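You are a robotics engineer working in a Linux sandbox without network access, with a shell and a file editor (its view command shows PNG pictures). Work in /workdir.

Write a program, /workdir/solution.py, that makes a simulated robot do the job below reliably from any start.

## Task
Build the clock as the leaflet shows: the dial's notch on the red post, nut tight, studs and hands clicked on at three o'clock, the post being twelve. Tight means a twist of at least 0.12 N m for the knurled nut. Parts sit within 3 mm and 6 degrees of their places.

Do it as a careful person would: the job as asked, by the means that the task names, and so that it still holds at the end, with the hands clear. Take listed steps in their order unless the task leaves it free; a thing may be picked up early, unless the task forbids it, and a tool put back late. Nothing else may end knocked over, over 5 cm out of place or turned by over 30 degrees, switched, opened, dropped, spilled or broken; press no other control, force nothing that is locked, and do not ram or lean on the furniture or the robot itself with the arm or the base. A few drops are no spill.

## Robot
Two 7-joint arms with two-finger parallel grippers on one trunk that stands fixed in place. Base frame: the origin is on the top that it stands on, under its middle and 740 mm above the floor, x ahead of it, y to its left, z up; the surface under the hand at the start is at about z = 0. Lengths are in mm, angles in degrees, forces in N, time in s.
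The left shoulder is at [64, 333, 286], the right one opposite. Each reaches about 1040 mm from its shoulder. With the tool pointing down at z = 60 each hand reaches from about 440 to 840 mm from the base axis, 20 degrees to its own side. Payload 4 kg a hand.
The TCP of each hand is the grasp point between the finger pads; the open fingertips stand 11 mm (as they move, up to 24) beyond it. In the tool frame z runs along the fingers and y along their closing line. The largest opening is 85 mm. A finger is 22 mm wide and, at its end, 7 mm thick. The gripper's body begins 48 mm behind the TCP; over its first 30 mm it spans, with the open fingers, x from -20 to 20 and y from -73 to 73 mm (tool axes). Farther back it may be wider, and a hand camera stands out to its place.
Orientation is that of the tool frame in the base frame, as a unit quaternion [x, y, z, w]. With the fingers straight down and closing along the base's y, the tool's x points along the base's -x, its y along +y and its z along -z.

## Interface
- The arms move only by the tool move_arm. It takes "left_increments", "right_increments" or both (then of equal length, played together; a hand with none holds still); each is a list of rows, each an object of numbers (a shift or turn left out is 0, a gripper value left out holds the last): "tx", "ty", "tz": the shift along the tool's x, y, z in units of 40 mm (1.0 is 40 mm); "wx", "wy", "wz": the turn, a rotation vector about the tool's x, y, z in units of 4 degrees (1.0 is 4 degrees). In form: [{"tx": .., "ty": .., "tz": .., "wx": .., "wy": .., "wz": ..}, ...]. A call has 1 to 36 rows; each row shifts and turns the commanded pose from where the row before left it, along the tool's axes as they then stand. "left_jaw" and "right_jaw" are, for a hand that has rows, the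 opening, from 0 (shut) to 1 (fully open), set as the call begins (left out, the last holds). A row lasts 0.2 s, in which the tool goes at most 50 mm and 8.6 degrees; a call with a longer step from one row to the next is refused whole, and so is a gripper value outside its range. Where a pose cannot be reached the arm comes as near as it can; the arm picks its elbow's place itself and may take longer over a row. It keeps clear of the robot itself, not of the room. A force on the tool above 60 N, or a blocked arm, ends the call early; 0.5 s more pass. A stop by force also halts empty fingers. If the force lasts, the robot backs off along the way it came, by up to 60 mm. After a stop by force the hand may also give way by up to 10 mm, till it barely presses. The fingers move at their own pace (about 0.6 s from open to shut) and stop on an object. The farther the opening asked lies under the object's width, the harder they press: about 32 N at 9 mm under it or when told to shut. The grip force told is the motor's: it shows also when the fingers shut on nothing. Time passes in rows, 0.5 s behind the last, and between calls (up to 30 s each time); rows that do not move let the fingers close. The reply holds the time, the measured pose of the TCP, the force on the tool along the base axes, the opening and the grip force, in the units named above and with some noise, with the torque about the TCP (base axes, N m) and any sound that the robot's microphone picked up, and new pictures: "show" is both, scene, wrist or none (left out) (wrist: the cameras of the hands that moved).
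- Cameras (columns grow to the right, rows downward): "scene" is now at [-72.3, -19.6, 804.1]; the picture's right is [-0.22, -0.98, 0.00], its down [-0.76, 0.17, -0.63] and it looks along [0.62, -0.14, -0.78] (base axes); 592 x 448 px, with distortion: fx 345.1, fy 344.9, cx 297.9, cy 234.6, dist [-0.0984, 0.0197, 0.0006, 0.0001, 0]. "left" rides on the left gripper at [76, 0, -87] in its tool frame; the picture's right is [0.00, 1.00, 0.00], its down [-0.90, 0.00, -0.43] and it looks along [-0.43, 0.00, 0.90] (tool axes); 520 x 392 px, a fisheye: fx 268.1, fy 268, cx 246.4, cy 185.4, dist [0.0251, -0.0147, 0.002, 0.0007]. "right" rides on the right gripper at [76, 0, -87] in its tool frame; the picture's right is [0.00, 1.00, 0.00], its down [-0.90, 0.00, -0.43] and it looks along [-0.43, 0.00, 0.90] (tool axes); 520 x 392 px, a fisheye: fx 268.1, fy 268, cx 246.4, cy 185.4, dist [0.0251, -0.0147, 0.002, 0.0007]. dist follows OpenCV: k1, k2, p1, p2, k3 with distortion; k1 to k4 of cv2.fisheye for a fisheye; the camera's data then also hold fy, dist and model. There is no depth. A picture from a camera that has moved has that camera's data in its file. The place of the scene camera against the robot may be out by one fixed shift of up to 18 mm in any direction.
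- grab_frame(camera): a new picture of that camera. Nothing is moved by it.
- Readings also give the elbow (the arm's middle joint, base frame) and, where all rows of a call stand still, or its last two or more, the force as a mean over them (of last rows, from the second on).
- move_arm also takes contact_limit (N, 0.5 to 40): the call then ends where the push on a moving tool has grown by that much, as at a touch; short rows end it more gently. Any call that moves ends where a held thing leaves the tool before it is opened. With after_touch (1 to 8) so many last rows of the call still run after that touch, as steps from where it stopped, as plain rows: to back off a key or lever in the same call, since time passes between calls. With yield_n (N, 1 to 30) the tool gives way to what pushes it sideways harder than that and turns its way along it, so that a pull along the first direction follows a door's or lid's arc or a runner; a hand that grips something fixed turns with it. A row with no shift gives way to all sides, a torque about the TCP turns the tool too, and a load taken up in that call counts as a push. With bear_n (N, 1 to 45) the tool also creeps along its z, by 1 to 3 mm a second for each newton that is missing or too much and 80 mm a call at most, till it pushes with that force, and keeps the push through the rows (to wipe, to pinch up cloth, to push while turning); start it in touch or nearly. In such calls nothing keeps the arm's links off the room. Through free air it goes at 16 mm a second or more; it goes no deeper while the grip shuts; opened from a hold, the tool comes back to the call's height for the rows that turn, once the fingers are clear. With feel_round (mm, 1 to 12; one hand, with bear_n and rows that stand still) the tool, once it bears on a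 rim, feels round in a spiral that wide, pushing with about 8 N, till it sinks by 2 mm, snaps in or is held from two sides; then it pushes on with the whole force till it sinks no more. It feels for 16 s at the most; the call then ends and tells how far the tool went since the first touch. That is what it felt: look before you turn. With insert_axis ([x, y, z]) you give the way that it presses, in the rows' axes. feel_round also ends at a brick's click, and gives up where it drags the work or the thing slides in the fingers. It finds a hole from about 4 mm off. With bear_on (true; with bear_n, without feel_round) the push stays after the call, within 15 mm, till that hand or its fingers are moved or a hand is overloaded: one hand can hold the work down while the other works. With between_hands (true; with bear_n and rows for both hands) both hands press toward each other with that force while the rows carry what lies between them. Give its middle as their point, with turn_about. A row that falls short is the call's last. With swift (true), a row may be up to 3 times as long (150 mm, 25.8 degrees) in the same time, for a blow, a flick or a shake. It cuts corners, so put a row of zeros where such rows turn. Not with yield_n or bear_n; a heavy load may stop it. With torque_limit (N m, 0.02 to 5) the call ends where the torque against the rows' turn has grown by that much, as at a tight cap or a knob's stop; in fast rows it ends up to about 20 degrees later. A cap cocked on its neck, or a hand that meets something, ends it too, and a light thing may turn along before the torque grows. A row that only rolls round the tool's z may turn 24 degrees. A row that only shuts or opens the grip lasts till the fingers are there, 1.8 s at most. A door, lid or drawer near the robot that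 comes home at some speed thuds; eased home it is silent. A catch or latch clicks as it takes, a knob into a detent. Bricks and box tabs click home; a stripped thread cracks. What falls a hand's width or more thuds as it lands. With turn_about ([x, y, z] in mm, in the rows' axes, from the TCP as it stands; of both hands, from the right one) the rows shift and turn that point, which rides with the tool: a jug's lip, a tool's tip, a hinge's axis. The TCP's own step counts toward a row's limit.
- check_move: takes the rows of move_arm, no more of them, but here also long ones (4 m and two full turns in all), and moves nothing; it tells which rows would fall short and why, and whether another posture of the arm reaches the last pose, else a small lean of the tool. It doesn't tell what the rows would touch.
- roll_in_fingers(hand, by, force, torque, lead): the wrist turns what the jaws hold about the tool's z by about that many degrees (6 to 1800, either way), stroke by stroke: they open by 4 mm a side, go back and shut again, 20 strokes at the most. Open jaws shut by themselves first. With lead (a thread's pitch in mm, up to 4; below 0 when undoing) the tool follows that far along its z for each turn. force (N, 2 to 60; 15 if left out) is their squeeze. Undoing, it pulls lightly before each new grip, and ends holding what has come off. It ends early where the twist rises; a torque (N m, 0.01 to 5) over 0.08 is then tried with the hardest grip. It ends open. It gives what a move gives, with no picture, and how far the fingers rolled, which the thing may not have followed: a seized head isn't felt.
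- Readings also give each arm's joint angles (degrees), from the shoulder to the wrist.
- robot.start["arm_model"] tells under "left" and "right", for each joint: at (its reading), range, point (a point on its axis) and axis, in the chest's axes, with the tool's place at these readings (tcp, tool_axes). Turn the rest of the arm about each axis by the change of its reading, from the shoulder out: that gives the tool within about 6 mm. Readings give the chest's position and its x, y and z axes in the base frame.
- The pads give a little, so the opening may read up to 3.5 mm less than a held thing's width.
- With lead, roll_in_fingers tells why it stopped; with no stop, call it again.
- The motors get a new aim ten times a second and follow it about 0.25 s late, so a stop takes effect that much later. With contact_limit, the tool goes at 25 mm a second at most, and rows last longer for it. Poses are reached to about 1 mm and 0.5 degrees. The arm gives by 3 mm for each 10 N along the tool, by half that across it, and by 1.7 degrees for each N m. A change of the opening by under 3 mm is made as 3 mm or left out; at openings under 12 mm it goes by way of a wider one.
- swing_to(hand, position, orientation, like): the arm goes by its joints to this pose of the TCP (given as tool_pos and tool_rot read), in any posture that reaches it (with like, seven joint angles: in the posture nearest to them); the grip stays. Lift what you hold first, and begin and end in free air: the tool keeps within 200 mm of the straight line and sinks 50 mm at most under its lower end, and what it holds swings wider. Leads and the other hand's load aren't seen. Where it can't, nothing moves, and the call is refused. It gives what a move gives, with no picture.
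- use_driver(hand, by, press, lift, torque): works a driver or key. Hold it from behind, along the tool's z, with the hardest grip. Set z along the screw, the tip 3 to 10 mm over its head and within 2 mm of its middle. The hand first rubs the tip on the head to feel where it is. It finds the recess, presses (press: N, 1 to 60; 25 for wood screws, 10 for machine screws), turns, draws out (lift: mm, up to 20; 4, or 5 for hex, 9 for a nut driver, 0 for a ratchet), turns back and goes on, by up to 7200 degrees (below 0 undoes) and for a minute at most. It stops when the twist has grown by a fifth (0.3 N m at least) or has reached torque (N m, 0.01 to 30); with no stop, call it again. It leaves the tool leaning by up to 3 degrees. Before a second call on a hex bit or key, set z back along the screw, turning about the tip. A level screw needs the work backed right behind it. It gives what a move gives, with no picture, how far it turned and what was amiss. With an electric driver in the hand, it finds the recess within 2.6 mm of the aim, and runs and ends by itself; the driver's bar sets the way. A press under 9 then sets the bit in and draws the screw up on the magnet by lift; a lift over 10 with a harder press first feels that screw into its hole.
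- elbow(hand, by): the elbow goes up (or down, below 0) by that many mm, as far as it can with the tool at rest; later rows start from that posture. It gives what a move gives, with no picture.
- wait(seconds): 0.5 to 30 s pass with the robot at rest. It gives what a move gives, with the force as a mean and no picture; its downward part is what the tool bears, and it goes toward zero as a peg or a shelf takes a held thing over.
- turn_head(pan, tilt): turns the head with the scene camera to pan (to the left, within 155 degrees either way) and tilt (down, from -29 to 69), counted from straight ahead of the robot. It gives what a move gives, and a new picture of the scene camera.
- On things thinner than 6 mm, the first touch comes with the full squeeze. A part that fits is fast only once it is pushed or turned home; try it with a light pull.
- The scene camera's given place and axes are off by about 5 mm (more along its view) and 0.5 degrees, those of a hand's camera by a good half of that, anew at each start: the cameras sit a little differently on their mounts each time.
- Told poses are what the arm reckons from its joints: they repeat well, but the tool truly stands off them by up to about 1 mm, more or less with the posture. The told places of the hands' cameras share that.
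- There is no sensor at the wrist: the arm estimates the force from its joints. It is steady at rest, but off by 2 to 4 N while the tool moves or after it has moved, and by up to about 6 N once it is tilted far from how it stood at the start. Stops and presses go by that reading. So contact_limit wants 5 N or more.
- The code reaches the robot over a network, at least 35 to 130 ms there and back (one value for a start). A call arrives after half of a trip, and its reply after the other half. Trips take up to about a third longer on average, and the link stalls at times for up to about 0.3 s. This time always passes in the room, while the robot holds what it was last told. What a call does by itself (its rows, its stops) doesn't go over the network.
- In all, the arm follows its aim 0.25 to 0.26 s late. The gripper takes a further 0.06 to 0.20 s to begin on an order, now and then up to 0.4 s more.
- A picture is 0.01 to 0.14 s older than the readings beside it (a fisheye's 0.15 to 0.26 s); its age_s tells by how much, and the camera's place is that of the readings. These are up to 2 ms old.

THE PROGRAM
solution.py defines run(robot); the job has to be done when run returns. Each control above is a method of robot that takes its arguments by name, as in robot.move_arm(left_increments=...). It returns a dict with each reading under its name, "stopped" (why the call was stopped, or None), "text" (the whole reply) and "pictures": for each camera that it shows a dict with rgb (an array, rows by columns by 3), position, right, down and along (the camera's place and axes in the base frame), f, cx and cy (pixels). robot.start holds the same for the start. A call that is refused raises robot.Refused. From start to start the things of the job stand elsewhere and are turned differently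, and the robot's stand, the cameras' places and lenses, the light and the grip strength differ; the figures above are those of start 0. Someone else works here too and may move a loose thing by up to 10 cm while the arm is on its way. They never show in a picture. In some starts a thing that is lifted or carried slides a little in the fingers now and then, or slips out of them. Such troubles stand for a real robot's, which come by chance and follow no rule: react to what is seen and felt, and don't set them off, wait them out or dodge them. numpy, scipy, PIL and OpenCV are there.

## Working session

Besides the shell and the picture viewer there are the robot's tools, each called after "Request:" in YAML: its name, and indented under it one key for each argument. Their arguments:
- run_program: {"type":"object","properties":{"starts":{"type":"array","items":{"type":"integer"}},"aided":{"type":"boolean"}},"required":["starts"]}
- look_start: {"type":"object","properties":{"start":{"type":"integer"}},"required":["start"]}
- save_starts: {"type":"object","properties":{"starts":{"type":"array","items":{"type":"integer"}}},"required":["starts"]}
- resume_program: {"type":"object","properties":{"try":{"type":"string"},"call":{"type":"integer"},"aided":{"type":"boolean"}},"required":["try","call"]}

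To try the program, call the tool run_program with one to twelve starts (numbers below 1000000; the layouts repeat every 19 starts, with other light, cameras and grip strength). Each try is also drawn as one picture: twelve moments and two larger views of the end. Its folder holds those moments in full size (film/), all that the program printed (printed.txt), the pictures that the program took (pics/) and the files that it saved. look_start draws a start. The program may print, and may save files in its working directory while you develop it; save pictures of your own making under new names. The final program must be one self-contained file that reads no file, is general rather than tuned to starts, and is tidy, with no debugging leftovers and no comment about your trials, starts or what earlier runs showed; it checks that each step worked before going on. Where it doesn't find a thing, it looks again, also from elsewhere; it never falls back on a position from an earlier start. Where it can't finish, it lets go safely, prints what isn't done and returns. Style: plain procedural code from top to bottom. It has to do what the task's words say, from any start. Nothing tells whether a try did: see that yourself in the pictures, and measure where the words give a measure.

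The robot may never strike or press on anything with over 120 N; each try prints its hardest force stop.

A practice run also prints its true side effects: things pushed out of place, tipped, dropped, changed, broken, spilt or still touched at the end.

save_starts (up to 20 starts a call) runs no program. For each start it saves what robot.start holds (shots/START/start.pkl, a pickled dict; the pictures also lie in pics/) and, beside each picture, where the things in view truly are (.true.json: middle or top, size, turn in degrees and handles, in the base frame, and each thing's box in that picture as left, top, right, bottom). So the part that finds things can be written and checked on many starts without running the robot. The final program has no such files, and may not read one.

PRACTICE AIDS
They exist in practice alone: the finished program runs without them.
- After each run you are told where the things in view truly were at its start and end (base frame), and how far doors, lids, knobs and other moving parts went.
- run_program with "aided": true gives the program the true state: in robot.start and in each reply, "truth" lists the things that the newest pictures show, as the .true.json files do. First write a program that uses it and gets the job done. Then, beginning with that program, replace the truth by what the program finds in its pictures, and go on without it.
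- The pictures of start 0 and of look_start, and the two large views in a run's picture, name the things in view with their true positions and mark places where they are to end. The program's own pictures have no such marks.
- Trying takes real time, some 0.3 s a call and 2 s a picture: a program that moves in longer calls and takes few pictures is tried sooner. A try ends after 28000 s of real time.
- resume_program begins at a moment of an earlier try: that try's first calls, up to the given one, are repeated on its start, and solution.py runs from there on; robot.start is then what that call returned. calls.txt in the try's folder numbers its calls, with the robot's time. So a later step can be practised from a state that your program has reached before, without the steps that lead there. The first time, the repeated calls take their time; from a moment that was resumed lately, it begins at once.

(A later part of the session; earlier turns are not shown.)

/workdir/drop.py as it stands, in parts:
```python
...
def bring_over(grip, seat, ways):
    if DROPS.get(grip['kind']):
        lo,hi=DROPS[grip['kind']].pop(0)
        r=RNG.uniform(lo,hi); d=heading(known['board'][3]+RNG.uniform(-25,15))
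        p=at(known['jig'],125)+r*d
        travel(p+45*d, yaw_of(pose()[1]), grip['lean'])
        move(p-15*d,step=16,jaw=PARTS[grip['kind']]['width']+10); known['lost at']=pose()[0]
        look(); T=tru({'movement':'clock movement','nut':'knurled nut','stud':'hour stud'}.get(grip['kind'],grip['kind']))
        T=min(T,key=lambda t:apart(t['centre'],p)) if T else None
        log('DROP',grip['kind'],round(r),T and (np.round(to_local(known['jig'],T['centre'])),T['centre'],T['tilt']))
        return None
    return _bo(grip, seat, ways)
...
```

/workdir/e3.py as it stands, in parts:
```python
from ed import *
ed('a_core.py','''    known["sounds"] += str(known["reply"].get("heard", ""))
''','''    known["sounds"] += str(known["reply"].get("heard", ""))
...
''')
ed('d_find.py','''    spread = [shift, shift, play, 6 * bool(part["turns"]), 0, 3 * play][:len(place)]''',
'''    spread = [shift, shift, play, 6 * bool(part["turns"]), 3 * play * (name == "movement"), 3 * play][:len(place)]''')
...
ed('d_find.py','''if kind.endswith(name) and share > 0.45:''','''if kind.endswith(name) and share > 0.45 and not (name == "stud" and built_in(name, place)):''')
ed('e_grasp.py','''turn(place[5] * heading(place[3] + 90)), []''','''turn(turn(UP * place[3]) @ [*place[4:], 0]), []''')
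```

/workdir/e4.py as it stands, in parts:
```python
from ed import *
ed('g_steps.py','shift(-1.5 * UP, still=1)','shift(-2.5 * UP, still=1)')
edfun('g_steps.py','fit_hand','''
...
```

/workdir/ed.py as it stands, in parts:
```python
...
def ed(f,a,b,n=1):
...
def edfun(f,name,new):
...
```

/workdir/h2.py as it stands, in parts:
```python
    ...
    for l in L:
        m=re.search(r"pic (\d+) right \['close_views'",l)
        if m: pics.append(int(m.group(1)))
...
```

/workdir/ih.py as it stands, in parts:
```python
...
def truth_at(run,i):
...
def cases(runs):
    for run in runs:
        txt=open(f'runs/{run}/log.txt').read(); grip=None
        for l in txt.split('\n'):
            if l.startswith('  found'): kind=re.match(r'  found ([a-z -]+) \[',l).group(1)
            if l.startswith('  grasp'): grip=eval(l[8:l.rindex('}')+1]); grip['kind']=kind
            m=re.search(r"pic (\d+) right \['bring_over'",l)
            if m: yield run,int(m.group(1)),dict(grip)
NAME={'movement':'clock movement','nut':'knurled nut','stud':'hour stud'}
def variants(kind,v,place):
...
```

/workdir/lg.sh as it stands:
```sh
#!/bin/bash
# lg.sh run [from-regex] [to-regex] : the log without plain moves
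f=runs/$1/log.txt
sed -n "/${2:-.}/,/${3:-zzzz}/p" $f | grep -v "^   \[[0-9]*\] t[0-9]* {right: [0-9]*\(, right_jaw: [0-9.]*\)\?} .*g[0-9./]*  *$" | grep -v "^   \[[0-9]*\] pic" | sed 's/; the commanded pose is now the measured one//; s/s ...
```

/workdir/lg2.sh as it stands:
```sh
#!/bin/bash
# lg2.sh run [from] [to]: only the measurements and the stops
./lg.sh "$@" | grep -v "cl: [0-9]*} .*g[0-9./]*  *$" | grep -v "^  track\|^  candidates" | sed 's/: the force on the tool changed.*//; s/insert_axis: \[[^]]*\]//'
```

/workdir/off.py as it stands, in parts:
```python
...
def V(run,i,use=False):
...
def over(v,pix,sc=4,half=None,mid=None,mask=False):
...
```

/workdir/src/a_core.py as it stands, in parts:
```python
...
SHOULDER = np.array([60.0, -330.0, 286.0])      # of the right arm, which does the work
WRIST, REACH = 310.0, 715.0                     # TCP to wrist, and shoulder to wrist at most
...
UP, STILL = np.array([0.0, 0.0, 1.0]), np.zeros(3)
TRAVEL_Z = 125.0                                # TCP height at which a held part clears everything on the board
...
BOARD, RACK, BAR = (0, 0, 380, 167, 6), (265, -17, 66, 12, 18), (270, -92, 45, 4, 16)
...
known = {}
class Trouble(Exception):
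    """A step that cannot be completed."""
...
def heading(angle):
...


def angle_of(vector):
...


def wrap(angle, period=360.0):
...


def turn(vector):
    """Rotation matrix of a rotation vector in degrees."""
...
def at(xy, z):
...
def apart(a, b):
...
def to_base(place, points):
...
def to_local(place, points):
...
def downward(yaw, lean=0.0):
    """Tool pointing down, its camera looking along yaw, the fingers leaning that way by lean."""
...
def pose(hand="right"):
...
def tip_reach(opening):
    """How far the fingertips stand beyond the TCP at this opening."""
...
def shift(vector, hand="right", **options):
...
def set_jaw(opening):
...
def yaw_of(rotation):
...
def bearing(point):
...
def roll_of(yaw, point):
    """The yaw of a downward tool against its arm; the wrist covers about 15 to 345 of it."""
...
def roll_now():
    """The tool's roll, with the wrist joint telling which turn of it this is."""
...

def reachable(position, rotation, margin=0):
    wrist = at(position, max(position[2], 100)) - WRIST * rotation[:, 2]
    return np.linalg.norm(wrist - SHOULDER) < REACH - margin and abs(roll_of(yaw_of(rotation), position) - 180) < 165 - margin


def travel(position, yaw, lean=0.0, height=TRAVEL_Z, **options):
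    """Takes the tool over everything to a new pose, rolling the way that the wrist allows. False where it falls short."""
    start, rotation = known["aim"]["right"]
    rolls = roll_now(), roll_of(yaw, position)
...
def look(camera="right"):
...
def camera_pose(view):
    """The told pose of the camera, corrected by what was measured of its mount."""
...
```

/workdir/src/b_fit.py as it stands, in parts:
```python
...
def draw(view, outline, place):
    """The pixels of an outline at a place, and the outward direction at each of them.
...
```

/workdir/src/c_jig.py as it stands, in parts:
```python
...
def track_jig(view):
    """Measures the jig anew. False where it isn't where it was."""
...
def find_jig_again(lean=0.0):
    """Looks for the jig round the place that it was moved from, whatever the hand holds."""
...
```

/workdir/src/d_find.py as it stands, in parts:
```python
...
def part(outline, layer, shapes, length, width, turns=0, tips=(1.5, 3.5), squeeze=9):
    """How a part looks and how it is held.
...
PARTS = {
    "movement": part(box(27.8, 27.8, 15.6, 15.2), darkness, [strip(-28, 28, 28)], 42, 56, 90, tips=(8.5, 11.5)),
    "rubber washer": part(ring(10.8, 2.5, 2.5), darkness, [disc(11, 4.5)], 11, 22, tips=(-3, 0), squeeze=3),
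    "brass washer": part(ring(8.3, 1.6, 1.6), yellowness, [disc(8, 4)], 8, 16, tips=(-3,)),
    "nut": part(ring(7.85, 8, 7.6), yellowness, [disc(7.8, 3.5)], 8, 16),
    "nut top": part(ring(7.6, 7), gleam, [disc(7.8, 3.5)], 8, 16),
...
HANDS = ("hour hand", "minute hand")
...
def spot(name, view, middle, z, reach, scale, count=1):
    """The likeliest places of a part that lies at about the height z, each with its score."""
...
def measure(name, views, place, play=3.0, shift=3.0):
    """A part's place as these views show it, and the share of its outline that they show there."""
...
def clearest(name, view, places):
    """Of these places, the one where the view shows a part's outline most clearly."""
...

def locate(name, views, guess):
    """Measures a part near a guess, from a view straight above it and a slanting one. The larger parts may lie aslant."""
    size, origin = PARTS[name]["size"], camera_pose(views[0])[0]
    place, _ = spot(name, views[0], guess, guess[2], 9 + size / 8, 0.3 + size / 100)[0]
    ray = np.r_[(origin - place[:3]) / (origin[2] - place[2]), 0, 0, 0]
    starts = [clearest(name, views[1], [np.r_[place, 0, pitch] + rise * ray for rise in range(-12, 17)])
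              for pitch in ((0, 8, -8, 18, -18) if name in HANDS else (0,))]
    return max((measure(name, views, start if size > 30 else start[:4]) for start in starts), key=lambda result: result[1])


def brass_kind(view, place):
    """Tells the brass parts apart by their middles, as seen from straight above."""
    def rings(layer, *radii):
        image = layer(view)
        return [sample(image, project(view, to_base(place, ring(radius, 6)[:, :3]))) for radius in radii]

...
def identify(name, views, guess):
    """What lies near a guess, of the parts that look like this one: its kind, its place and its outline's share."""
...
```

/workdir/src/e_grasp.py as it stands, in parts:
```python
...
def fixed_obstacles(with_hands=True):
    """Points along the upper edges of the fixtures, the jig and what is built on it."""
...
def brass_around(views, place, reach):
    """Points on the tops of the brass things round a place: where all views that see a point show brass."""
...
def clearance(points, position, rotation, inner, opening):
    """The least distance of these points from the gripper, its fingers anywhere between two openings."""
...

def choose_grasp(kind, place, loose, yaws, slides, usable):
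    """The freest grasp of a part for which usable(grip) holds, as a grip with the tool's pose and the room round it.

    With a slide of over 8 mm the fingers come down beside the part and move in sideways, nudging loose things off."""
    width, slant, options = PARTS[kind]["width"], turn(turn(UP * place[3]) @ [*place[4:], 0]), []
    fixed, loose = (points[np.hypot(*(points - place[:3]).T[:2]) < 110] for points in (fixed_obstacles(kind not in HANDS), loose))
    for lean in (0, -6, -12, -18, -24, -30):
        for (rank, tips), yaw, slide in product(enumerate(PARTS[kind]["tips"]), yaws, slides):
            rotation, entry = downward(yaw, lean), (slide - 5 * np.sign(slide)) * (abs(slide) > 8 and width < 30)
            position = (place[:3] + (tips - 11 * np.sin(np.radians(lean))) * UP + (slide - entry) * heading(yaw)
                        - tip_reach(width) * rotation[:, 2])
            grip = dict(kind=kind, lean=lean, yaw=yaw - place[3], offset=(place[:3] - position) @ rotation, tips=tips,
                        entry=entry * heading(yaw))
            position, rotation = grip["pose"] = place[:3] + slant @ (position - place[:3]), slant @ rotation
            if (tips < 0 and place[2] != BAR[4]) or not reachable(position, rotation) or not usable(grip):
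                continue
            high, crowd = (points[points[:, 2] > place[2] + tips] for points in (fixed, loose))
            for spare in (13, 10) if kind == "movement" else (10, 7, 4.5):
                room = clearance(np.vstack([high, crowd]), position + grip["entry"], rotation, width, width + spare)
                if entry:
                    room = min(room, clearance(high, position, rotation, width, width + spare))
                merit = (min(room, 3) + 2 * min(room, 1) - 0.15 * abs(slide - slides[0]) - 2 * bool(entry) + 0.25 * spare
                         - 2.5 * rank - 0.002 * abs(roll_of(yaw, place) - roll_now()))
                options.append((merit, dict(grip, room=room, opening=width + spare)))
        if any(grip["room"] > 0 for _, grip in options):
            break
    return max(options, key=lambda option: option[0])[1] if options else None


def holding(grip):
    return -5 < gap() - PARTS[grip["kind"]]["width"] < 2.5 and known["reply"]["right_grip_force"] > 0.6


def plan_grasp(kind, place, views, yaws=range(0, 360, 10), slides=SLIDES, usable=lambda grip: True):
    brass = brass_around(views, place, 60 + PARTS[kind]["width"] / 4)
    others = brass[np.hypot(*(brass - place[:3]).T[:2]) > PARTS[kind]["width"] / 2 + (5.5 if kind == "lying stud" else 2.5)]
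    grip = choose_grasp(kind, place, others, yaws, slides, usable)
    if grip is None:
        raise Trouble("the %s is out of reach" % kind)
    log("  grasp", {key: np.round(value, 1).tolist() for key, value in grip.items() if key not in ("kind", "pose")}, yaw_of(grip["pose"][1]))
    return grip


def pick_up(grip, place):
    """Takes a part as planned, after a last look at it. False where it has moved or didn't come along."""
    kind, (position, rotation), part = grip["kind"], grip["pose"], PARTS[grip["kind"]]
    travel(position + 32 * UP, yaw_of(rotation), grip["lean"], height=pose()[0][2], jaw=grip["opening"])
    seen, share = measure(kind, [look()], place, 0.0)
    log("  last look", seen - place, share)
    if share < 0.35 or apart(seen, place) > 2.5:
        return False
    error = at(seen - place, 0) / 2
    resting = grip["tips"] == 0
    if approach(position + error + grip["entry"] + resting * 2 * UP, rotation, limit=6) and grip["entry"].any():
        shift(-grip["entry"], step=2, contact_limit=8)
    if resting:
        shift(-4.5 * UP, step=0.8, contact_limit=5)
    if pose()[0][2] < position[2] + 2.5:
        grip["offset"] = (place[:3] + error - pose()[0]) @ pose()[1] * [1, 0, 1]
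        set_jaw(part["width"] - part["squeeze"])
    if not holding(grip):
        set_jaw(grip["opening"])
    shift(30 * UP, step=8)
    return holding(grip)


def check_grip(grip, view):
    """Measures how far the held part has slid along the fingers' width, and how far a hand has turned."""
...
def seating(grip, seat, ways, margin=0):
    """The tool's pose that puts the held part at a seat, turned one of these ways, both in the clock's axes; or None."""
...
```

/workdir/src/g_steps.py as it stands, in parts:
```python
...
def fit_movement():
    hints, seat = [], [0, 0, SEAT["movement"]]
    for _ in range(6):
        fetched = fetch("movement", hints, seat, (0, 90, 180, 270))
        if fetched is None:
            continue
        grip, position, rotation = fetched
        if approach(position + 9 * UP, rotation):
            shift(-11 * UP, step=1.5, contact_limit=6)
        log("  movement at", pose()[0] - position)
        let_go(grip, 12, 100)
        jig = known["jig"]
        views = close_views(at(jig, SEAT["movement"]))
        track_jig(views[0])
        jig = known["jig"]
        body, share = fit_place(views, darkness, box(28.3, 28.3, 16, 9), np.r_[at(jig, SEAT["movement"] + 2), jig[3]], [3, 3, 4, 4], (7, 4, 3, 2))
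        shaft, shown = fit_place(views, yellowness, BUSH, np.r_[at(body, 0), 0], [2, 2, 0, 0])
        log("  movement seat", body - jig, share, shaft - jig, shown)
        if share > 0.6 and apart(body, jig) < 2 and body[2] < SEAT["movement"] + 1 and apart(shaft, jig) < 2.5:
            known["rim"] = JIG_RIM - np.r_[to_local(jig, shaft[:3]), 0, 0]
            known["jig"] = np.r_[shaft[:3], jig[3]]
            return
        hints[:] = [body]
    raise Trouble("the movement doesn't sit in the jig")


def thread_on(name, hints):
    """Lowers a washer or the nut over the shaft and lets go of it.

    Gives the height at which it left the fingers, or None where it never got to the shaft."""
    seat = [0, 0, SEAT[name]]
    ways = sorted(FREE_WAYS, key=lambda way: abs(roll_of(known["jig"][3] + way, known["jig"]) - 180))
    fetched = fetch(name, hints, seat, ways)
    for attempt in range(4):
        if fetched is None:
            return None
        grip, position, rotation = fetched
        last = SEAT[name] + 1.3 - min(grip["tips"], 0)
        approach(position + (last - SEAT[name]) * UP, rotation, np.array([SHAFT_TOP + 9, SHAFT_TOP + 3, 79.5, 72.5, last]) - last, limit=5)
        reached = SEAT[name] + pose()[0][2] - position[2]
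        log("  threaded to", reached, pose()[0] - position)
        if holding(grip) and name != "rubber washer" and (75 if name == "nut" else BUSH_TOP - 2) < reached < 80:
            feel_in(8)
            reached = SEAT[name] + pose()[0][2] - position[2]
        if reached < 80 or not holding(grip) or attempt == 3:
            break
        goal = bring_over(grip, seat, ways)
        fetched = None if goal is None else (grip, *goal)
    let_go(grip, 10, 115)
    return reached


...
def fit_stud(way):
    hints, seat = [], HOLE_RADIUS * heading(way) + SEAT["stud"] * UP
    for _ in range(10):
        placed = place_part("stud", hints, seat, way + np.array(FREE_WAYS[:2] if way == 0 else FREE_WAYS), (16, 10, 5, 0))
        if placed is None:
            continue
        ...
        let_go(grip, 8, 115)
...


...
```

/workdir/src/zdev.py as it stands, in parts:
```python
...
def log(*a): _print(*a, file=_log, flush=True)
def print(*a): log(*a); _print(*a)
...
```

```bash
cd /workdir && ./lg.sh 027_start56 "DROP" | head -24; ./lg2.sh 027_start61 "DROP" "mark movement"
```

```text
DROP movement 185 (array([-29., 203.,  36.]), [568.0, -187.0, 36.0], 13)
  candidates movement [(0.07, [210.0, -60.0, 11.0]), (0.07, [-14.0, -139.0, 9.0]), (0.04, [240.0, -60.0, 9.0]), (0.04, [56.0, -73.0, 9.0]), (0.03, [-4.0, 3.0, 10.0]), (0.03, [217.0, -92.0, 1
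  found movement [ 556.36 -191.39    3.79   37.56   10.67   -4.34] 0.4519230769230769
  grasp {'lean': 0, 'yaw': 180.0, 'offset': [-12.0, -0.0, 28.2], 'tips': 8.5, 'entry': [-0.0, -0.0, 0.0], 'room': 4.3, 'opening': 69} -142.02840745018958
  last look [-0.94  2.53  0.   -0.77  0.    0.  ] 0.5192307692307693
  found movement [ 556.22 -189.99    5.45   36.7    14.42   -6.5 ] 0.47115384615384615
  grasp {'lean': 0, 'yaw': 180.0, 'offset': [0.0, 0.0, 28.2], 'tips': 8.5, 'entry': [-0.0, -0.0, 0.0], 'room': 2.2, 'opening': 69} -142.46616161745953
  last look [3.37 1.34 0.   1.2  0.   0.  ] 0.3076923076923077
  found movement [ 556.43 -190.15    6.03   36.78   12.7    -6.85] 0.4807692307692308
  grasp {'lean': 0, 'yaw': 180.0, 'offset': [-6.0, 0.0, 28.2], 'tips': 8.5, 'entry': [-0.0, -0.0, 0.0], 'room': 2.9, 'opening': 69} -142.4428831077766
  last look [ 1.05  2.71  0.   -0.58  0.    0.  ] 0.5
  found movement [ 556.39 -190.32    5.81   36.94   12.24   -6.18] 0.49038461538461536
  grasp {'lean': 0, 'yaw': 180.0, 'offset': [-6.0, 0.0, 28.2], 'tips': 8.5, 'entry': [-0.0, -0.0, 0.0], 'room': 2.2, 'opening': 69} -142.38891888338134
  last look [ 1.01  2.6   0.   -0.84  0.    0.  ] 0.4423076923076923
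  found movement [ 556.62 -190.07    6.14   37.41   13.27   -7.62] 0.4423076923076923
  candidates movement [(0.08, [211.0, -57.0, 9.0]), (0.05, [238.0, -59.0, 10.0]), (0.04, [6.0, -5.0, 9.0]), (0.03, [51.0, -70.0, 9.0]), (0.03, [11.0, -140.0, 10.0]), (0.03, [207.0, -85.0, 9.
  found movement [ 545.   -186.15   -3.13   46.25   -1.94    9.12] 0.34615384615384615
  candidates movement [(0.03, [296.0, 25.0, 10.0]), (0.02, [20.0, -11.0, 10.0]), (0.02, [210.0, 126.0, 10.0]), (0.02, [266.0, 25.0, 10.0]), (0.02, [229.0, 25.0, 10.0]), (0.02, [80.0, -16.0, 
  candidates movement [(0.07, [-142.0, 94.0, 10.0]), (0.05, [213.0, -59.0, 10.0]), (0.05, [196.0, -59.0, 10.0]), (0.04, [-10.0, -141.0, 10.0]), (0.04, [2.0, -77.0, 36.0]), (0.04, [-128.0, 65
  found movement [ 705.67 -562.68    3.95   11.26   -8.66    6.42] 0.11538461538461539
  candidates movement [(0.13, [216.0, -59.0, 9.0]), (0.08, [189.0, -51.0, 10.0]), (0.05, [-155.0, -59.0, 10.0]), (0.04, [-208.0, 20.0, 10.0]), (0.03, [-238.0, 144.0, 10.0]), (0.03, [-207.0, 
  found movement [ 560.13 -193.95    6.02   45.02   -1.5    -7.56] 0.28846153846153844
  candidates movement [(0.06, [259.0, -59.0, 10.0]), (0.05, [225.0, -84.0, 11.0]), (0.05, [214.0, -56.0, 10.0]), (0.04, [187.0, -43.0, 10.0]), (0.03, [209.0, -88.0, 9.0]), (0.03, [202.0, 134
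  found movement [ 538.21 -171.09    7.66   42.79    3.66  -11.01] 0.2692307692307692
DROP movement 169 (array([ -10., -168.,   36.]), [537.0, -342.0, 36.0], 12)
  found movement [ 533.88 -338.58   12.06   41.29   11.05    0.25] 0.9903846153846154
  grasp {'lean': 0, 'yaw': 180.0, 'offset': [0.0, 0.0, 28.2], 'tips': 8.5, 'entry': [-0.0, -0.0, 0.0], 'room': 19.6, 'opening': 69} -138.73145497073585
  last look [-0.22 -0.05  0.    0.01  0.    0.  ] 0.8846153846153846
  in hand movement [0.87 0.  ] 0.9375 true 0.5148220828810833
  movement at [0.15 0.18 0.66]
  movement seat [-0.01  0.57 33.39 -0.25] 0.8214285714285714 [  0.06   0.68   0.   134.82] 0.725
== mark movement call 58
DROP rubber washer 162 (array([ -74., -189.,    7.]), [567.0, -281.0, 7.0], 0)
  found rubber washer [ 567.26 -280.35    6.27    0.  ] 0.9107142857142857
  grasp {'lean': 0, 'yaw': 220.0, 'offset': [0.0, 0.0, 24.0], 'tips': 0, 'entry': [-0.0, -0.0, 0.0], 'room': 3.2, 'opening': 32} -140.0
  last look [0.18 0.21 0.   0.   0.   0.  ] 0.7142857142857143
   [88] t116 {right: 4} p[567.2, -279.9, 44.8] e[ -0.1   0.3 -12.8] F[0.9, -1.2, -0.5] g19.5/0.0 STOP3: the held thing left the tool 
  found rubber washer [ 567.02 -280.34    5.56    0.  ] 0.9285714285714286
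  grasp {'lean': 0, 'yaw': 220.0, 'offset': [0.0, 0.0, 24.0], 'tips': 0, 'entry': [-0.0, -0.0, 0.0], 'room': 3.2, 'opening': 32} -140.0
  last look [0.64 0.18 0.   0.   0.   0.  ] 0.7142857142857143
  found rubber washer [ 567.67 -280.42    5.19    0.  ] 0.9107142857142857
  grasp {'lean': 0, 'yaw': 220.0, 'offset': [0.0, 0.0, 24.0], 'tips': 0, 'entry': [-0.0, -0.0, 0.0], 'room': 3.2, 'opening': 32} -140.0
  last look [0.26 0.08 0.   0.   0.   0.  ] 0.7142857142857143
   [113] t144 {right: 6, cl: 5} p[567.8, -280.2, 29.0] e[0.4 0.  1.7] F[0.6, -0.9, 1.4] g31.6/0.0 STOP6
   [115] t147 {right: 4} p[568.8, -280.6, 46.1] e[  1.   -0.4 -12.9] F[1.8, -1.4, -0.6] g18.7/0.2 STOP3: the held thing left the tool 
  found rubber washer [ 568.15 -281.47    5.82    0.  ] 0.9285714285714286
  grasp {'lean': 0, 'yaw': 230.0, 'offset': [0.0, 0.0, 24.0], 'tips': 0, 'entry': [-0.0, -0.0, 0.0], 'room': 4.5, 'opening': 32} -130.00000000000003
  last look [0.35 0.44 0.   0.   0.   0.  ] 0.8571428571428571
  found rubber washer [ 568.27 -281.89    5.92    0.  ] 0.9642857142857143
  grasp {'lean': 0, 'yaw': 230.0, 'offset': [0.0, 0.0, 24.0], 'tips': 0, 'entry': [-0.0, -0.0, 0.0], 'room': 4.5, 'opening': 32} -130.00000000000003
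  last look [0.42 0.34 0.   0.   0.   0.  ] 0.75
   [141] t176 {right: 4} p[567.8, -282.2, 50.5] e[-0.5 -0.5 -7.3] F[0.7, -1.4, 0.3] g18.7/0.0 STOP4: the held thing left the tool 
Stopped: the rubber washer isn't on the shaft ['movement']
```

```bash
cd /workdir && cat > h3.py <<'EOF'
from ih import *
ims=[]
for run,k in (('027_start56',0),('023_start54',0),('027_start56',1)):
    L=open(f'runs/{run}/log.txt').read()
    if 'DROP' in L: L=L[L.index('DROP'):]
    pics=[int(x) for x in re.findall(r"pic (\d+) right \['close_views'",L)][2*k:2*k+2]
    vs=[V(run,i,True) for i in pics]
    o=camera_pose(vs[0])[0]; g=np.r_[o[:2],10,0]
    print(run,pics,g,[t for t in truth_at(run,pics[0]) if t[0]=='clock movement'])
    for reach in (15,30): print(spot('movement',vs[0],g,10,reach,0.8))
    kind,p,sh=identify('movement',vs,g); print(p,sh)
    ims+=[over(v,draw(v,PARTS['movement']['outline'],p)[0],sc=2,half=90) for v in vs]
cv2.imwrite('v/m.png',np.vstack([np.hstack(ims[0::2]),np.hstack(ims[1::2])]))
EOF
python h3.py
```

```text
027_start56 [14, 15] [ 560.41 -188.02   10.      0.  ] [('clock movement', array([ 568., -187.,   36.]), 127.0, 13.0)]
[(array([ 558.64, -194.59,   10.  ,   45.76]), 0.12556669116020203)]
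[(array([ 558.84, -195.19,   10.  ,   45.76]), 0.12555813789367676)]
[ 556.37 -191.37    3.81   37.55   10.68   -4.26] 0.4519230769230769
023_start54 [9, 10] [ 611.09 -269.43   10.      0.  ] [('clock movement', array([ 629., -284.,   30.]), -125.0, 0.0)]
[(array([ 621.32, -280.  ,   10.  ,   55.93]), 0.11231833696365356)]
[(array([ 627.92, -284.6 ,   10.  ,   55.93]), 0.14027592539787292)]
[ 625.21 -280.94    7.73   55.37    0.01   -6.45] 0.49038461538461536
027_start56 [17, 18] [ 558.95 -188.88   10.      0.  ] [('clock movement', array([ 568., -187.,   36.]), 127.0, 13.0)]
[(array([ 558.79, -195.45,   10.  ,   45.76]), 0.12839853763580322)]
[(array([ 558.19, -195.25,   10.  ,   45.76]), 0.12842285633087158)]
[ 556.44 -189.92    5.84   36.81   14.05   -6.03] 0.49038461538461536
```

View /workdir/v/m.png

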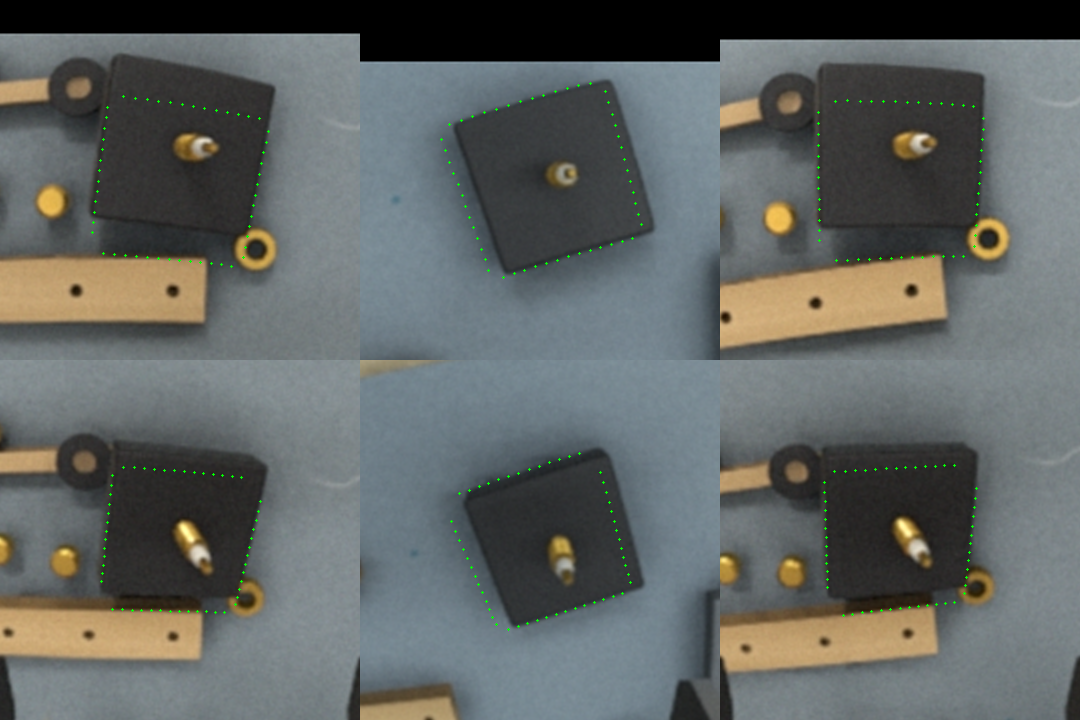

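```bash
cd /workdir && cat > e5.py <<'EOF'
from ed import *
edfun('d_find.py','locate','''
def locate(name, views, guess):
    """Measures a part near a guess, from a view straight above it and a slanting one.

    The larger parts may lie aslant and cast shadows, so their fit is begun from several places."""
    size, origin = PARTS[name]["size"], camera_pose(views[0])[0]
    place, _ = spot(name, views[0], guess, guess[2], 30 if name == "movement" else 9 + size / 8, 0.3 + size / 100)[0]
    ray, starts = np.r_[(origin - place[:3]) / (origin[2] - place[2]), 0, 0, 0], [np.r_[place, 0, 0]]
    if name in HANDS:
        starts += [np.r_[place, 0, pitch] for pitch in (8, -8, 18, -18)]
    if name == "movement":
        starts += [np.r_[to_base(place, far * heading(way)), place[3], 0, 0] for far in (7, 14) for way in (0, 90, 180, 270)]
    starts = [clearest(name, views[1], [start + rise * ray for rise in range(-12, 17)]) for start in starts]
    return max((measure(name, views, start if size > 30 else start[:4]) for start in starts), key=lambda result: result[1])
''')
ed('d_find.py','tips=(-3, 0), squeeze=3','tips=(-3,), squeeze=3')
edfun('e_grasp.py','choose_grasp','''
def choose_grasp(kind, place, loose, yaws, slides, usable):
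    """The freest grasp of a part for which usable(grip) holds, as a grip with the tool's pose and the room round it.

    With a slide of over 8 mm the fingers come down beside the part and move in sideways, nudging loose things off.
    A washer that lies flat is too thin for the fingers' ends, and is pinched lightly with their corners."""
    width, slant, options = PARTS[kind]["width"], turn(turn(UP * place[3]) @ [*place[4:], 0]), []
    fixed, loose = (points[np.hypot(*(points - place[:3]).T[:2]) < 170] for points in (fixed_obstacles(kind not in HANDS), loose))
    leans, depths, squeeze = (0, -6, -12, -18, -24, -30), PARTS[kind]["tips"], PARTS[kind]["squeeze"]
    if kind.endswith("washer") and place[2] != BAR[4]:
        leans, depths, slides, squeeze = (-61, -54), (0,), (-7.2,), 2.1
    for lean in leans:
        for (rank, tips), yaw, slide in product(enumerate(depths), yaws, slides):
            rotation, entry = downward(yaw, lean), (slide - 5 * np.sign(slide)) * (abs(slide) > 8 and width < 30)
            position = (place[:3] + (tips - 11 * np.sin(np.radians(lean))) * UP + (slide - entry) * heading(yaw)
                        - tip_reach(width) * rotation[:, 2])
            grip = dict(kind=kind, lean=lean, yaw=yaw - place[3], offset=(place[:3] - position) @ rotation, tips=tips,
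                        entry=entry * heading(yaw), squeeze=squeeze)
            position, rotation = grip["pose"] = place[:3] + slant @ (position - place[:3]), slant @ rotation
            if not reachable(position, rotation) or not usable(grip):
                continue
            high, crowd = (points[points[:, 2] > place[2] + tips] for points in (fixed, loose))
            for spare in (13, 10) if kind == "movement" else (10, 7, 4.5):
                room = clearance(np.vstack([high, crowd]), position + grip["entry"], rotation, width, width + spare)
                if entry:
                    room = min(room, clearance(high, position, rotation, width, width + spare))
                merit = (min(room, 3) + 2 * min(room, 1) - 0.15 * abs(slide - slides[0]) - 2 * bool(entry) + 0.25 * spare
                         - 2.5 * rank - 0.002 * abs(roll_of(yaw, place) - roll_now()))
                options.append((merit, dict(grip, room=room, opening=width + spare)))
        if any(grip["room"] > 0 for _, grip in options):
            break
    return max(options, key=lambda option: option[0])[1] if options else None
''')
ed('e_grasp.py','''grip["entry"] + resting * 2 * UP''','''grip["entry"] + resting * 3 * UP''')
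ed('e_grasp.py','''        shift(-4.5 * UP, step=0.8, contact_limit=5)
''','''        if shift(-5.5 * UP, step=0.8, contact_limit=5)["stopped"]:
            shift(-UP, still=1)
''')
ed('e_grasp.py','''set_jaw(part["width"] - part["squeeze"])''','''set_jaw(part["width"] - grip["squeeze"])''')
ed('e_grasp.py','''    shift(30 * UP, step=8)
    return holding(grip)''','''    shift(34 * UP, step=8)
    return holding(grip)''')
ed('e_grasp.py','''    brass = brass_around(views, place, 60 + PARTS[kind]["width"] / 4)''','''    brass = brass_around(views, place, 130 if kind.endswith("washer") else 60 + PARTS[kind]["width"] / 4)''')
edfun('a_core.py','reachable','''
def reachable(position, rotation, margin=0):
    """Whether the right arm can take this pose; a wrist that lies low has to keep off the leaflet behind the board."""
    wrist = at(position, max(position[2], 100)) - WRIST * rotation[:, 2]
    if rotation[2, 2] > -0.8 and to_local(known["board"], wrist)[1] > 120:
        return False
    return np.linalg.norm(wrist - SHOULDER) < REACH - margin and abs(roll_of(yaw_of(rotation), position) - 180) < 165 - margin
''')
edfun('e_grasp.py','bring_over','''
def carry_aside(grip, roll):
    """Carries the held part low over the board to beside the jig, and checks the grip there against the plain board."""
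    here, jig = known["aim"]["right"][0], known["jig"]
    far = apart(here, jig)
    aside = at(jig, TRAVEL_Z) + (min(far, 170) * heading(angle_of(here - jig[:3])) if far > 100 else 170 * heading(known["board"][3]))
    if far > 170:
        travel(at(aside, here[2]), bearing(aside) + roll, grip["lean"], height=here[2], still=0)
    if holding(grip):
        travel(aside, bearing(aside) + roll, grip["lean"])
    if holding(grip):
        check_grip(grip, look())


def bring_over(grip, seat, ways):
    """Carries the held part over its seat and measures the jig there. Gives the pose that seats it, or None where it was lost."""
    for attempt in range(4):
        goal = seating(grip, seat, ways, 6) or seating(grip, seat, ways)
        if goal is None:
            raise Trouble("the seat of the %s is out of reach" % grip["kind"])
        if attempt == 0:
            carry_aside(grip, roll_of(yaw_of(goal[1]), goal[0]))
        if holding(grip):
            travel(at(goal[0], TRAVEL_Z), yaw_of(goal[1]), grip["lean"])
        if not holding(grip):
            return None
        if not track_jig(look()):
            find_jig_again(grip["lean"])
            continue
        way = min(ways, key=lambda way: abs(wrap(known["jig"][3] + way + grip["yaw"] - yaw_of(goal[1]))))
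        better = seating(grip, seat, [way], -8)
        if better is not None and apart(better[0], goal[0]) < 12:
            return better
    raise Trouble("the jig doesn't stay in its place")
''')
ed('g_steps.py','''    for _ in range(6):
        reached = thread_on(name, hints)''','''    for _ in range(10):
        reached = thread_on(name, hints)''')
EOF
python e5.py && python h3.py && python - <<'EOF'
s=open('/workdir/drop.py').read()
s=s.replace("""        p=at(known['jig'],125)+r*d
        travel(p+45*d, yaw_of(pose()[1]), grip['lean'])
""","""        z=125 if r<150 else pose()[0][2]
        p=at(known['jig'],z)+r*d
        travel(p+45*d, yaw_of(pose()[1]), grip['lean'], height=125 if apart(pose()[0],known['jig'])<170 else z)
""")
open('/workdir/drop.py','w').write(s)
EOF
cat drop.py > x3.py; cat >> x3.py <<'EOF'
LAST=8
PLAN={'movement':[(160,220)],'rubber washer':[(130,200)],'brass washer':[(130,200),(30,70)],'nut':[(130,200),(25,70)],'stud':[(25,70)],'hour hand':[(160,200)],'minute hand':[(130,160)]}
EOF
python build.py x3.py
```

```text
027_start56 [14, 15] [ 560.41 -188.02   10.      0.  ] [('clock movement', array([ 568., -187.,   36.]), 127.0, 13.0)]
[(array([ 558.64, -194.59,   10.  ,   45.76]), 0.12556669116020203)]
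[(array([ 558.84, -195.19,   10.  ,   45.76]), 0.12555813789367676)]
[ 563.98 -185.84   15.04   37.88   10.95   18.73] 0.5480769230769231
023_start54 [9, 10] [ 611.09 -269.43   10.      0.  ] [('clock movement', array([ 629., -284.,   30.]), -125.0, 0.0)]
[(array([ 621.32, -280.  ,   10.  ,   55.93]), 0.11231833696365356)]
[(array([ 627.92, -284.6 ,   10.  ,   55.93]), 0.14027592539787292)]
[ 628.56 -284.84    5.17   55.4    -0.29    0.04] 0.8846153846153846
027_start56 [17, 18] [ 558.95 -188.88   10.      0.  ] [('clock movement', array([ 568., -187.,   36.]), 127.0, 13.0)]
[(array([ 558.79, -195.45,   10.  ,   45.76]), 0.12839853763580322)]
[(array([ 558.19, -195.25,   10.  ,   45.76]), 0.12842285633087158)]
[ 564.41 -183.82   11.1    36.81   11.85    1.55] 0.6634615384615384
```

Request:
run_program:
  starts: [55,56,57,58,59,61]
  aided: true

```text
start 55: the program ran to its end; ended at 299 s after 195 calls; force stops 0; side effects: none; picture: runs/033_start55/film.png
truly, at the start (base frame, mm): clock jig middle [604.0, -391.0, 38.0], turned 132.0 degrees; clock movement middle [619.0, -204.0, 30.0], turned -47.0 degrees; rubber washer middle [536.0, -111.0, 17.0], turned 135.0 degrees; poured dial middle [790.0, -523.0, 39.0], turned 100.0 degrees; brass washer middle [501.0, -76.0, 17.0], turned 135.0 degrees; knurled nut middle [526.0, -260.0, 10.0], turned -131.0 degrees; hour stud middle [461.0, -181.0, 13.0], turned 131.0 degrees; hour stud middle [406.0, -152.0, 13.0], turned -146.0 degrees; hour stud middle [462.0, -106.0, 13.0], turned -55.0 degrees; hour stud middle [419.0, -50.0, 13.0], turned 21.0 degrees; hour hand middle [458.0, -249.0, 21.0], turned 135.0 degrees; minute hand middle [412.0, -281.0, 21.0], turned 45.0 degrees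; leaflet middle [407.0, -577.0, 133.0], turned 141.0 degrees; clock work board middle [646.0, -349.0, 18.0], turned 135.0 degrees
truly, at the end (base frame, mm): clock jig middle [604.0, -391.0, 38.0], turned 132.0 degrees; clock movement middle [608.0, -387.0, 60.0], turned 131.0 degrees; rubber washer middle [463.0, -271.0, 12.0], turned 140.0 degrees; poured dial middle [790.0, -523.0, 39.0], turned 100.0 degrees; brass washer middle [501.0, -76.0, 17.0], turned 135.0 degrees; knurled nut middle [526.0, -260.0, 10.0], turned -131.0 degrees; hour stud middle [470.0, -183.0, 12.0], turned 65.0 degrees; hour stud middle [406.0, -152.0, 13.0], turned -146.0 degrees; hour stud middle [462.0, -106.0, 13.0], turned -55.0 degrees; hour stud middle [420.0, -50.0, 13.0], turned 21.0 degrees; hour hand middle [459.0, -247.0, 21.0], turned 129.0 degrees; minute hand middle [412.0, -281.0, 21.0], turned 45.0 degrees; clock work board middle [646.0, -349.0, 18.0], turned 135.0 degrees; leaflet middle [407.0, -577.0, 133.0], turned 141.0 degrees
Stopped: the rubber washer isn't on the shaft ['movement']

start 56: the program ran to its end; ended at 285 s after 222 calls; force stops 0; side effects: none; picture: runs/033_start56/film.png
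truly, at the start (base frame, mm): clock jig middle [723.0, -323.0, 38.0], turned -51.0 degrees; clock movement middle [395.0, -189.0, 30.0], turned 134.0 degrees; rubber washer middle [557.0, -143.0, 17.0], turned 135.0 degrees; poured dial middle [808.0, -556.0, 39.0], turned 100.0 degrees; brass washer middle [522.0, -108.0, 17.0], turned 135.0 degrees; knurled nut middle [561.0, -230.0, 10.0], turned -77.0 degrees; hour stud middle [520.0, -165.0, 13.0], turned 176.0 degrees; hour stud middle [537.0, -107.0, 13.0], turned -51.0 degrees; hour stud middle [504.0, -142.0, 13.0], turned 63.0 degrees; hour stud middle [400.0, -92.0, 7.0], turned 133.0 degrees; hour hand middle [477.0, -280.0, 21.0], turned 135.0 degrees; minute hand middle [432.0, -312.0, 21.0], turned 45.0 degrees; leaflet middle [493.0, -642.0, 133.0], turned 127.0 degrees; clock work board middle [665.0, -382.0, 18.0], turned 135.0 degrees
truly, at the end (base frame, mm): clock jig middle [723.0, -324.0, 38.0], turned -51.0 degrees; clock movement middle [718.0, -328.0, 60.0], turned 129.0 degrees; rubber washer middle [552.0, -212.0, 7.0], turned 132.0 degrees; poured dial middle [808.0, -556.0, 39.0], turned 100.0 degrees; brass washer middle [521.0, -108.0, 17.0], turned 135.0 degrees; knurled nut middle [561.0, -231.0, 10.0], turned -75.0 degrees; hour stud middle [520.0, -165.0, 13.0], turned 176.0 degrees; hour stud middle [537.0, -107.0, 13.0], turned -51.0 degrees; hour stud middle [504.0, -142.0, 13.0], turned 63.0 degrees; hour stud middle [400.0, -92.0, 7.0], turned 133.0 degrees; hour hand middle [477.0, -279.0, 21.0], turned 135.0 degrees; minute hand middle [431.0, -312.0, 21.0], turned 45.0 degrees; clock work board middle [665.0, -382.0, 18.0], turned 135.0 degrees; leaflet middle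 [493.0, -642.0, 133.0], turned 127.0 degrees
Stopped: the rubber washer isn't on the shaft ['movement']

start 57: the program ran to its end; ended at 212 s after 132 calls; force stops 0; side effects: none; picture: runs/033_start57/film.png
truly, at the start (base frame, mm): clock jig middle [583.0, -328.0, 38.0], turned 134.0 degrees; clock movement middle [527.0, -117.0, 30.0], turned -41.0 degrees; rubber washer middle [498.0, -69.0, 17.0], turned 134.0 degrees; poured dial middle [744.0, -485.0, 39.0], turned 99.0 degrees; brass washer middle [464.0, -33.0, 17.0], turned 134.0 degrees; knurled nut middle [523.0, -193.0, 10.0], turned 104.0 degrees; hour stud middle [431.0, -137.0, 13.0], turned -152.0 degrees; hour stud middle [543.0, -53.0, 13.0], turned 35.0 degrees; hour stud middle [491.0, -30.0, 13.0], turned 170.0 degrees; hour stud middle [474.0, 3.0, 13.0], turned 62.0 degrees; hour hand middle [417.0, -204.0, 21.0], turned 134.0 degrees; minute hand middle [371.0, -236.0, 21.0], turned 44.0 degrees; leaflet middle [471.0, -609.0, 133.0], turned 138.0 degrees; clock work board middle [603.0, -309.0, 18.0], turned 134.0 degrees
truly, at the end (base frame, mm): clock jig middle [583.0, -328.0, 38.0], turned 134.0 degrees; clock movement middle [587.0, -324.0, 60.0], turned 134.0 degrees; rubber washer middle [440.0, -188.0, 7.0], turned 148.0 degrees; poured dial middle [744.0, -485.0, 39.0], turned 99.0 degrees; brass washer middle [464.0, -33.0, 17.0], turned 134.0 degrees; knurled nut middle [523.0, -193.0, 10.0], turned 104.0 degrees; hour stud middle [431.0, -137.0, 13.0], turned -152.0 degrees; hour stud middle [543.0, -53.0, 13.0], turned 35.0 degrees; hour stud middle [491.0, -30.0, 13.0], turned 170.0 degrees; hour stud middle [474.0, 3.0, 13.0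], turned 62.0 degrees; hour hand middle [417.0, -204.0, 21.0], turned 134.0 degrees; minute hand middle [371.0, -236.0, 21.0], turned 44.0 degrees; clock work board middle [603.0, -309.0, 18.0], turned 134.0 degrees
Stopped: the rubber washer isn't on the shaft ['movement']

start 58: the program ran to its end; ended at 682 s after 412 calls; force stops 0; side effects: none; picture: runs/033_start58/film.png
truly, at the start (base frame, mm): clock jig middle [618.0, -343.0, 38.0], turned 137.0 degrees; clock movement middle [368.0, -83.0, 30.0], turned -152.0 degrees; rubber washer middle [522.0, -108.0, 17.0], turned 135.0 degrees; poured dial middle [773.0, -521.0, 39.0], turned 100.0 degrees; brass washer middle [486.0, -72.0, 17.0], turned 135.0 degrees; knurled nut middle [551.0, -241.0, 10.0], turned -134.0 degrees; hour stud middle [552.0, -92.0, 13.0], turned -133.0 degrees; hour stud middle [498.0, -137.0, 13.0], turned -16.0 degrees; hour stud middle [404.0, -145.0, 13.0], turned 29.0 degrees; hour stud middle [392.0, -8.0, 7.0], turned -125.0 degrees; hour hand middle [442.0, -244.0, 21.0], turned 135.0 degrees; minute hand middle [396.0, -277.0, 21.0], turned 45.0 degrees; leaflet middle [446.0, -555.0, 133.0], turned 135.0 degrees; clock work board middle [629.0, -346.0, 18.0], turned 135.0 degrees
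truly, at the end (base frame, mm): clock jig middle [618.0, -343.0, 38.0], turned 137.0 degrees; clock movement middle [621.0, -338.0, 60.0], turned 48.0 degrees; rubber washer middle [621.0, -338.0, 54.0], turned 164.0 degrees; poured dial middle [621.0, -338.0, 58.0], turned 138.0 degrees; brass washer middle [620.0, -338.0, 62.0], turned 114.0 degrees; knurled nut middle [621.0, -338.0, 66.0], turned 162.0 degrees; hour stud middle [552.0, -92.0, 13.0], turned -133.0 degrees; hour stud middle [547.0, -246.0, 12.0], turned -77.0 degrees; hour stud middle [404.0, -145.0, 13.0], turned 29.0 degrees; hour stud middle [392.0, -8.0, 7.0], turned -125.0 degrees; hour hand middle [442.0, -244.0, 21.0], turned 135.0 degrees; minute hand middle [396.0, -277.0, 21.0], turned 45.0 degrees; clock work board middle [629.0, -346.0, 18.0], turned 135.0 degrees; leaflet middle [444.0, -555.0, 133.0], turned 136.0 degrees
Stopped: the stud doesn't go into its seat ['movement', 'rubber washer', 'dial', 'brass washer', 'nut']

start 59: the program ran to its end; ended at 442 s after 308 calls; force stops 0; side effects: none; picture: runs/033_start59/film.png
truly, at the start (base frame, mm): clock jig middle [591.0, -339.0, 38.0], turned 134.0 degrees; clock movement middle [660.0, -218.0, 30.0], turned 134.0 degrees; rubber washer middle [506.0, -80.0, 17.0], turned 134.0 degrees; poured dial middle [752.0, -496.0, 39.0], turned 99.0 degrees; brass washer middle [471.0, -44.0, 17.0], turned 134.0 degrees; knurled nut middle [501.0, -217.0, 10.0], turned -46.0 degrees; hour stud middle [540.0, -121.0, 13.0], turned 57.0 degrees; hour stud middle [446.0, -63.0, 13.0], turned -2.0 degrees; hour stud middle [476.0, -16.0, 13.0], turned 156.0 degrees; hour stud middle [364.0, -87.0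, 13.0], turned -26.0 degrees; hour hand middle [425.0, -215.0, 21.0], turned 134.0 degrees; minute hand middle [379.0, -247.0, 21.0], turned 44.0 degrees; leaflet middle [473.0, -615.0, 133.0], turned 141.0 degrees; clock work board middle [611.0, -319.0, 18.0], turned 134.0 degrees
truly, at the end (base frame, mm): clock jig middle [591.0, -339.0, 38.0], turned 134.0 degrees; clock movement middle [596.0, -335.0, 60.0], turned -46.0 degrees; rubber washer middle [596.0, -335.0, 54.0], turned -160.0 degrees; poured dial middle [596.0, -335.0, 58.0], turned 133.0 degrees; brass washer middle [522.0, -286.0, 7.0], turned 131.0 degrees; knurled nut middle [501.0, -217.0, 10.0], turned -46.0 degrees; hour stud middle [540.0, -121.0, 13.0], turned 57.0 degrees; hour stud middle [446.0, -63.0, 13.0], turned -2.0 degrees; hour stud middle [476.0, -16.0, 13.0], turned 156.0 degrees; hour stud middle [364.0, -87.0, 13.0], turned -26.0 degrees; hour hand middle [425.0, -215.0, 21.0], turned 134.0 degrees; minute hand middle [379.0, -247.0, 21.0], turned 44.0 degrees; clock work board middle [611.0, -319.0, 18.0], turned 134.0 degrees
Stopped: the brass washer isn't on the shaft ['movement', 'rubber washer', 'dial']

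start 61: the program ran to its end; ended at 389 s after 286 calls; force stops 0; side effects: none; picture: runs/033_start61/film.png
truly, at the start (base frame, mm): clock jig middle [645.0, -472.0, 38.0], turned 135.0 degrees; clock movement middle [680.0, -309.0, 30.0], turned 43.0 degrees; rubber washer middle [557.0, -214.0, 17.0], turned 135.0 degrees; poured dial middle [808.0, -627.0, 39.0], turned 100.0 degrees; brass washer middle [522.0, -178.0, 17.0], turned 135.0 degrees; knurled nut middle [602.0, -361.0, 10.0], turned -148.0 degrees; hour stud middle [578.0, -266.0, 13.0], turned 80.0 degrees; hour stud middle [539.0, -174.0, 13.0], turned 161.0 degrees; hour stud middle [509.0, -224.0, 13.0], turned -88.0 degrees; hour stud middle [475.0, -177.0, 13.0], turned -171.0 degrees; hour hand middle [477.0, -351.0, 21.0], turned 135.0 degrees; minute hand middle [432.0, -383.0, 21.0], turned 45.0 degrees; leaflet middle [425.0, -639.0, 133.0], turned 140.0 degrees; clock work board middle [665.0, -452.0, 18.0], turned 135.0 degrees
truly, at the end (base frame, mm): clock jig middle [645.0, -472.0, 38.0], turned 135.0 degrees; clock movement middle [649.0, -468.0, 60.0], turned -135.0 degrees; poured dial middle [649.0, -468.0, 58.0], turned 135.0 degrees; brass washer middle [649.0, -468.0, 62.0], turned 117.0 degrees; knurled nut middle [489.0, -348.0, 13.0], turned -87.0 degrees; hour stud middle [580.0, -266.0, 13.0], turned 81.0 degrees; hour stud middle [548.0, -179.0, 12.0], turned -127.0 degrees; hour stud middle [509.0, -224.0, 13.0], turned -88.0 degrees; hour stud middle [475.0, -177.0, 13.0], turned -171.0 degrees; hour hand middle [477.0, -351.0, 21.0], turned 137.0 degrees; minute hand middle [432.0, -383.0, 21.0], turned 45.0 degrees;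 clock work board middle [665.0, -452.0, 18.0], turned 135.0 degrees; leaflet middle [354.0, -685.0, 133.0], turned 152.0 degrees
Stopped: the nut is nowhere in sight ['movement', 'rubber washer', 'dial', 'brass washer']
```

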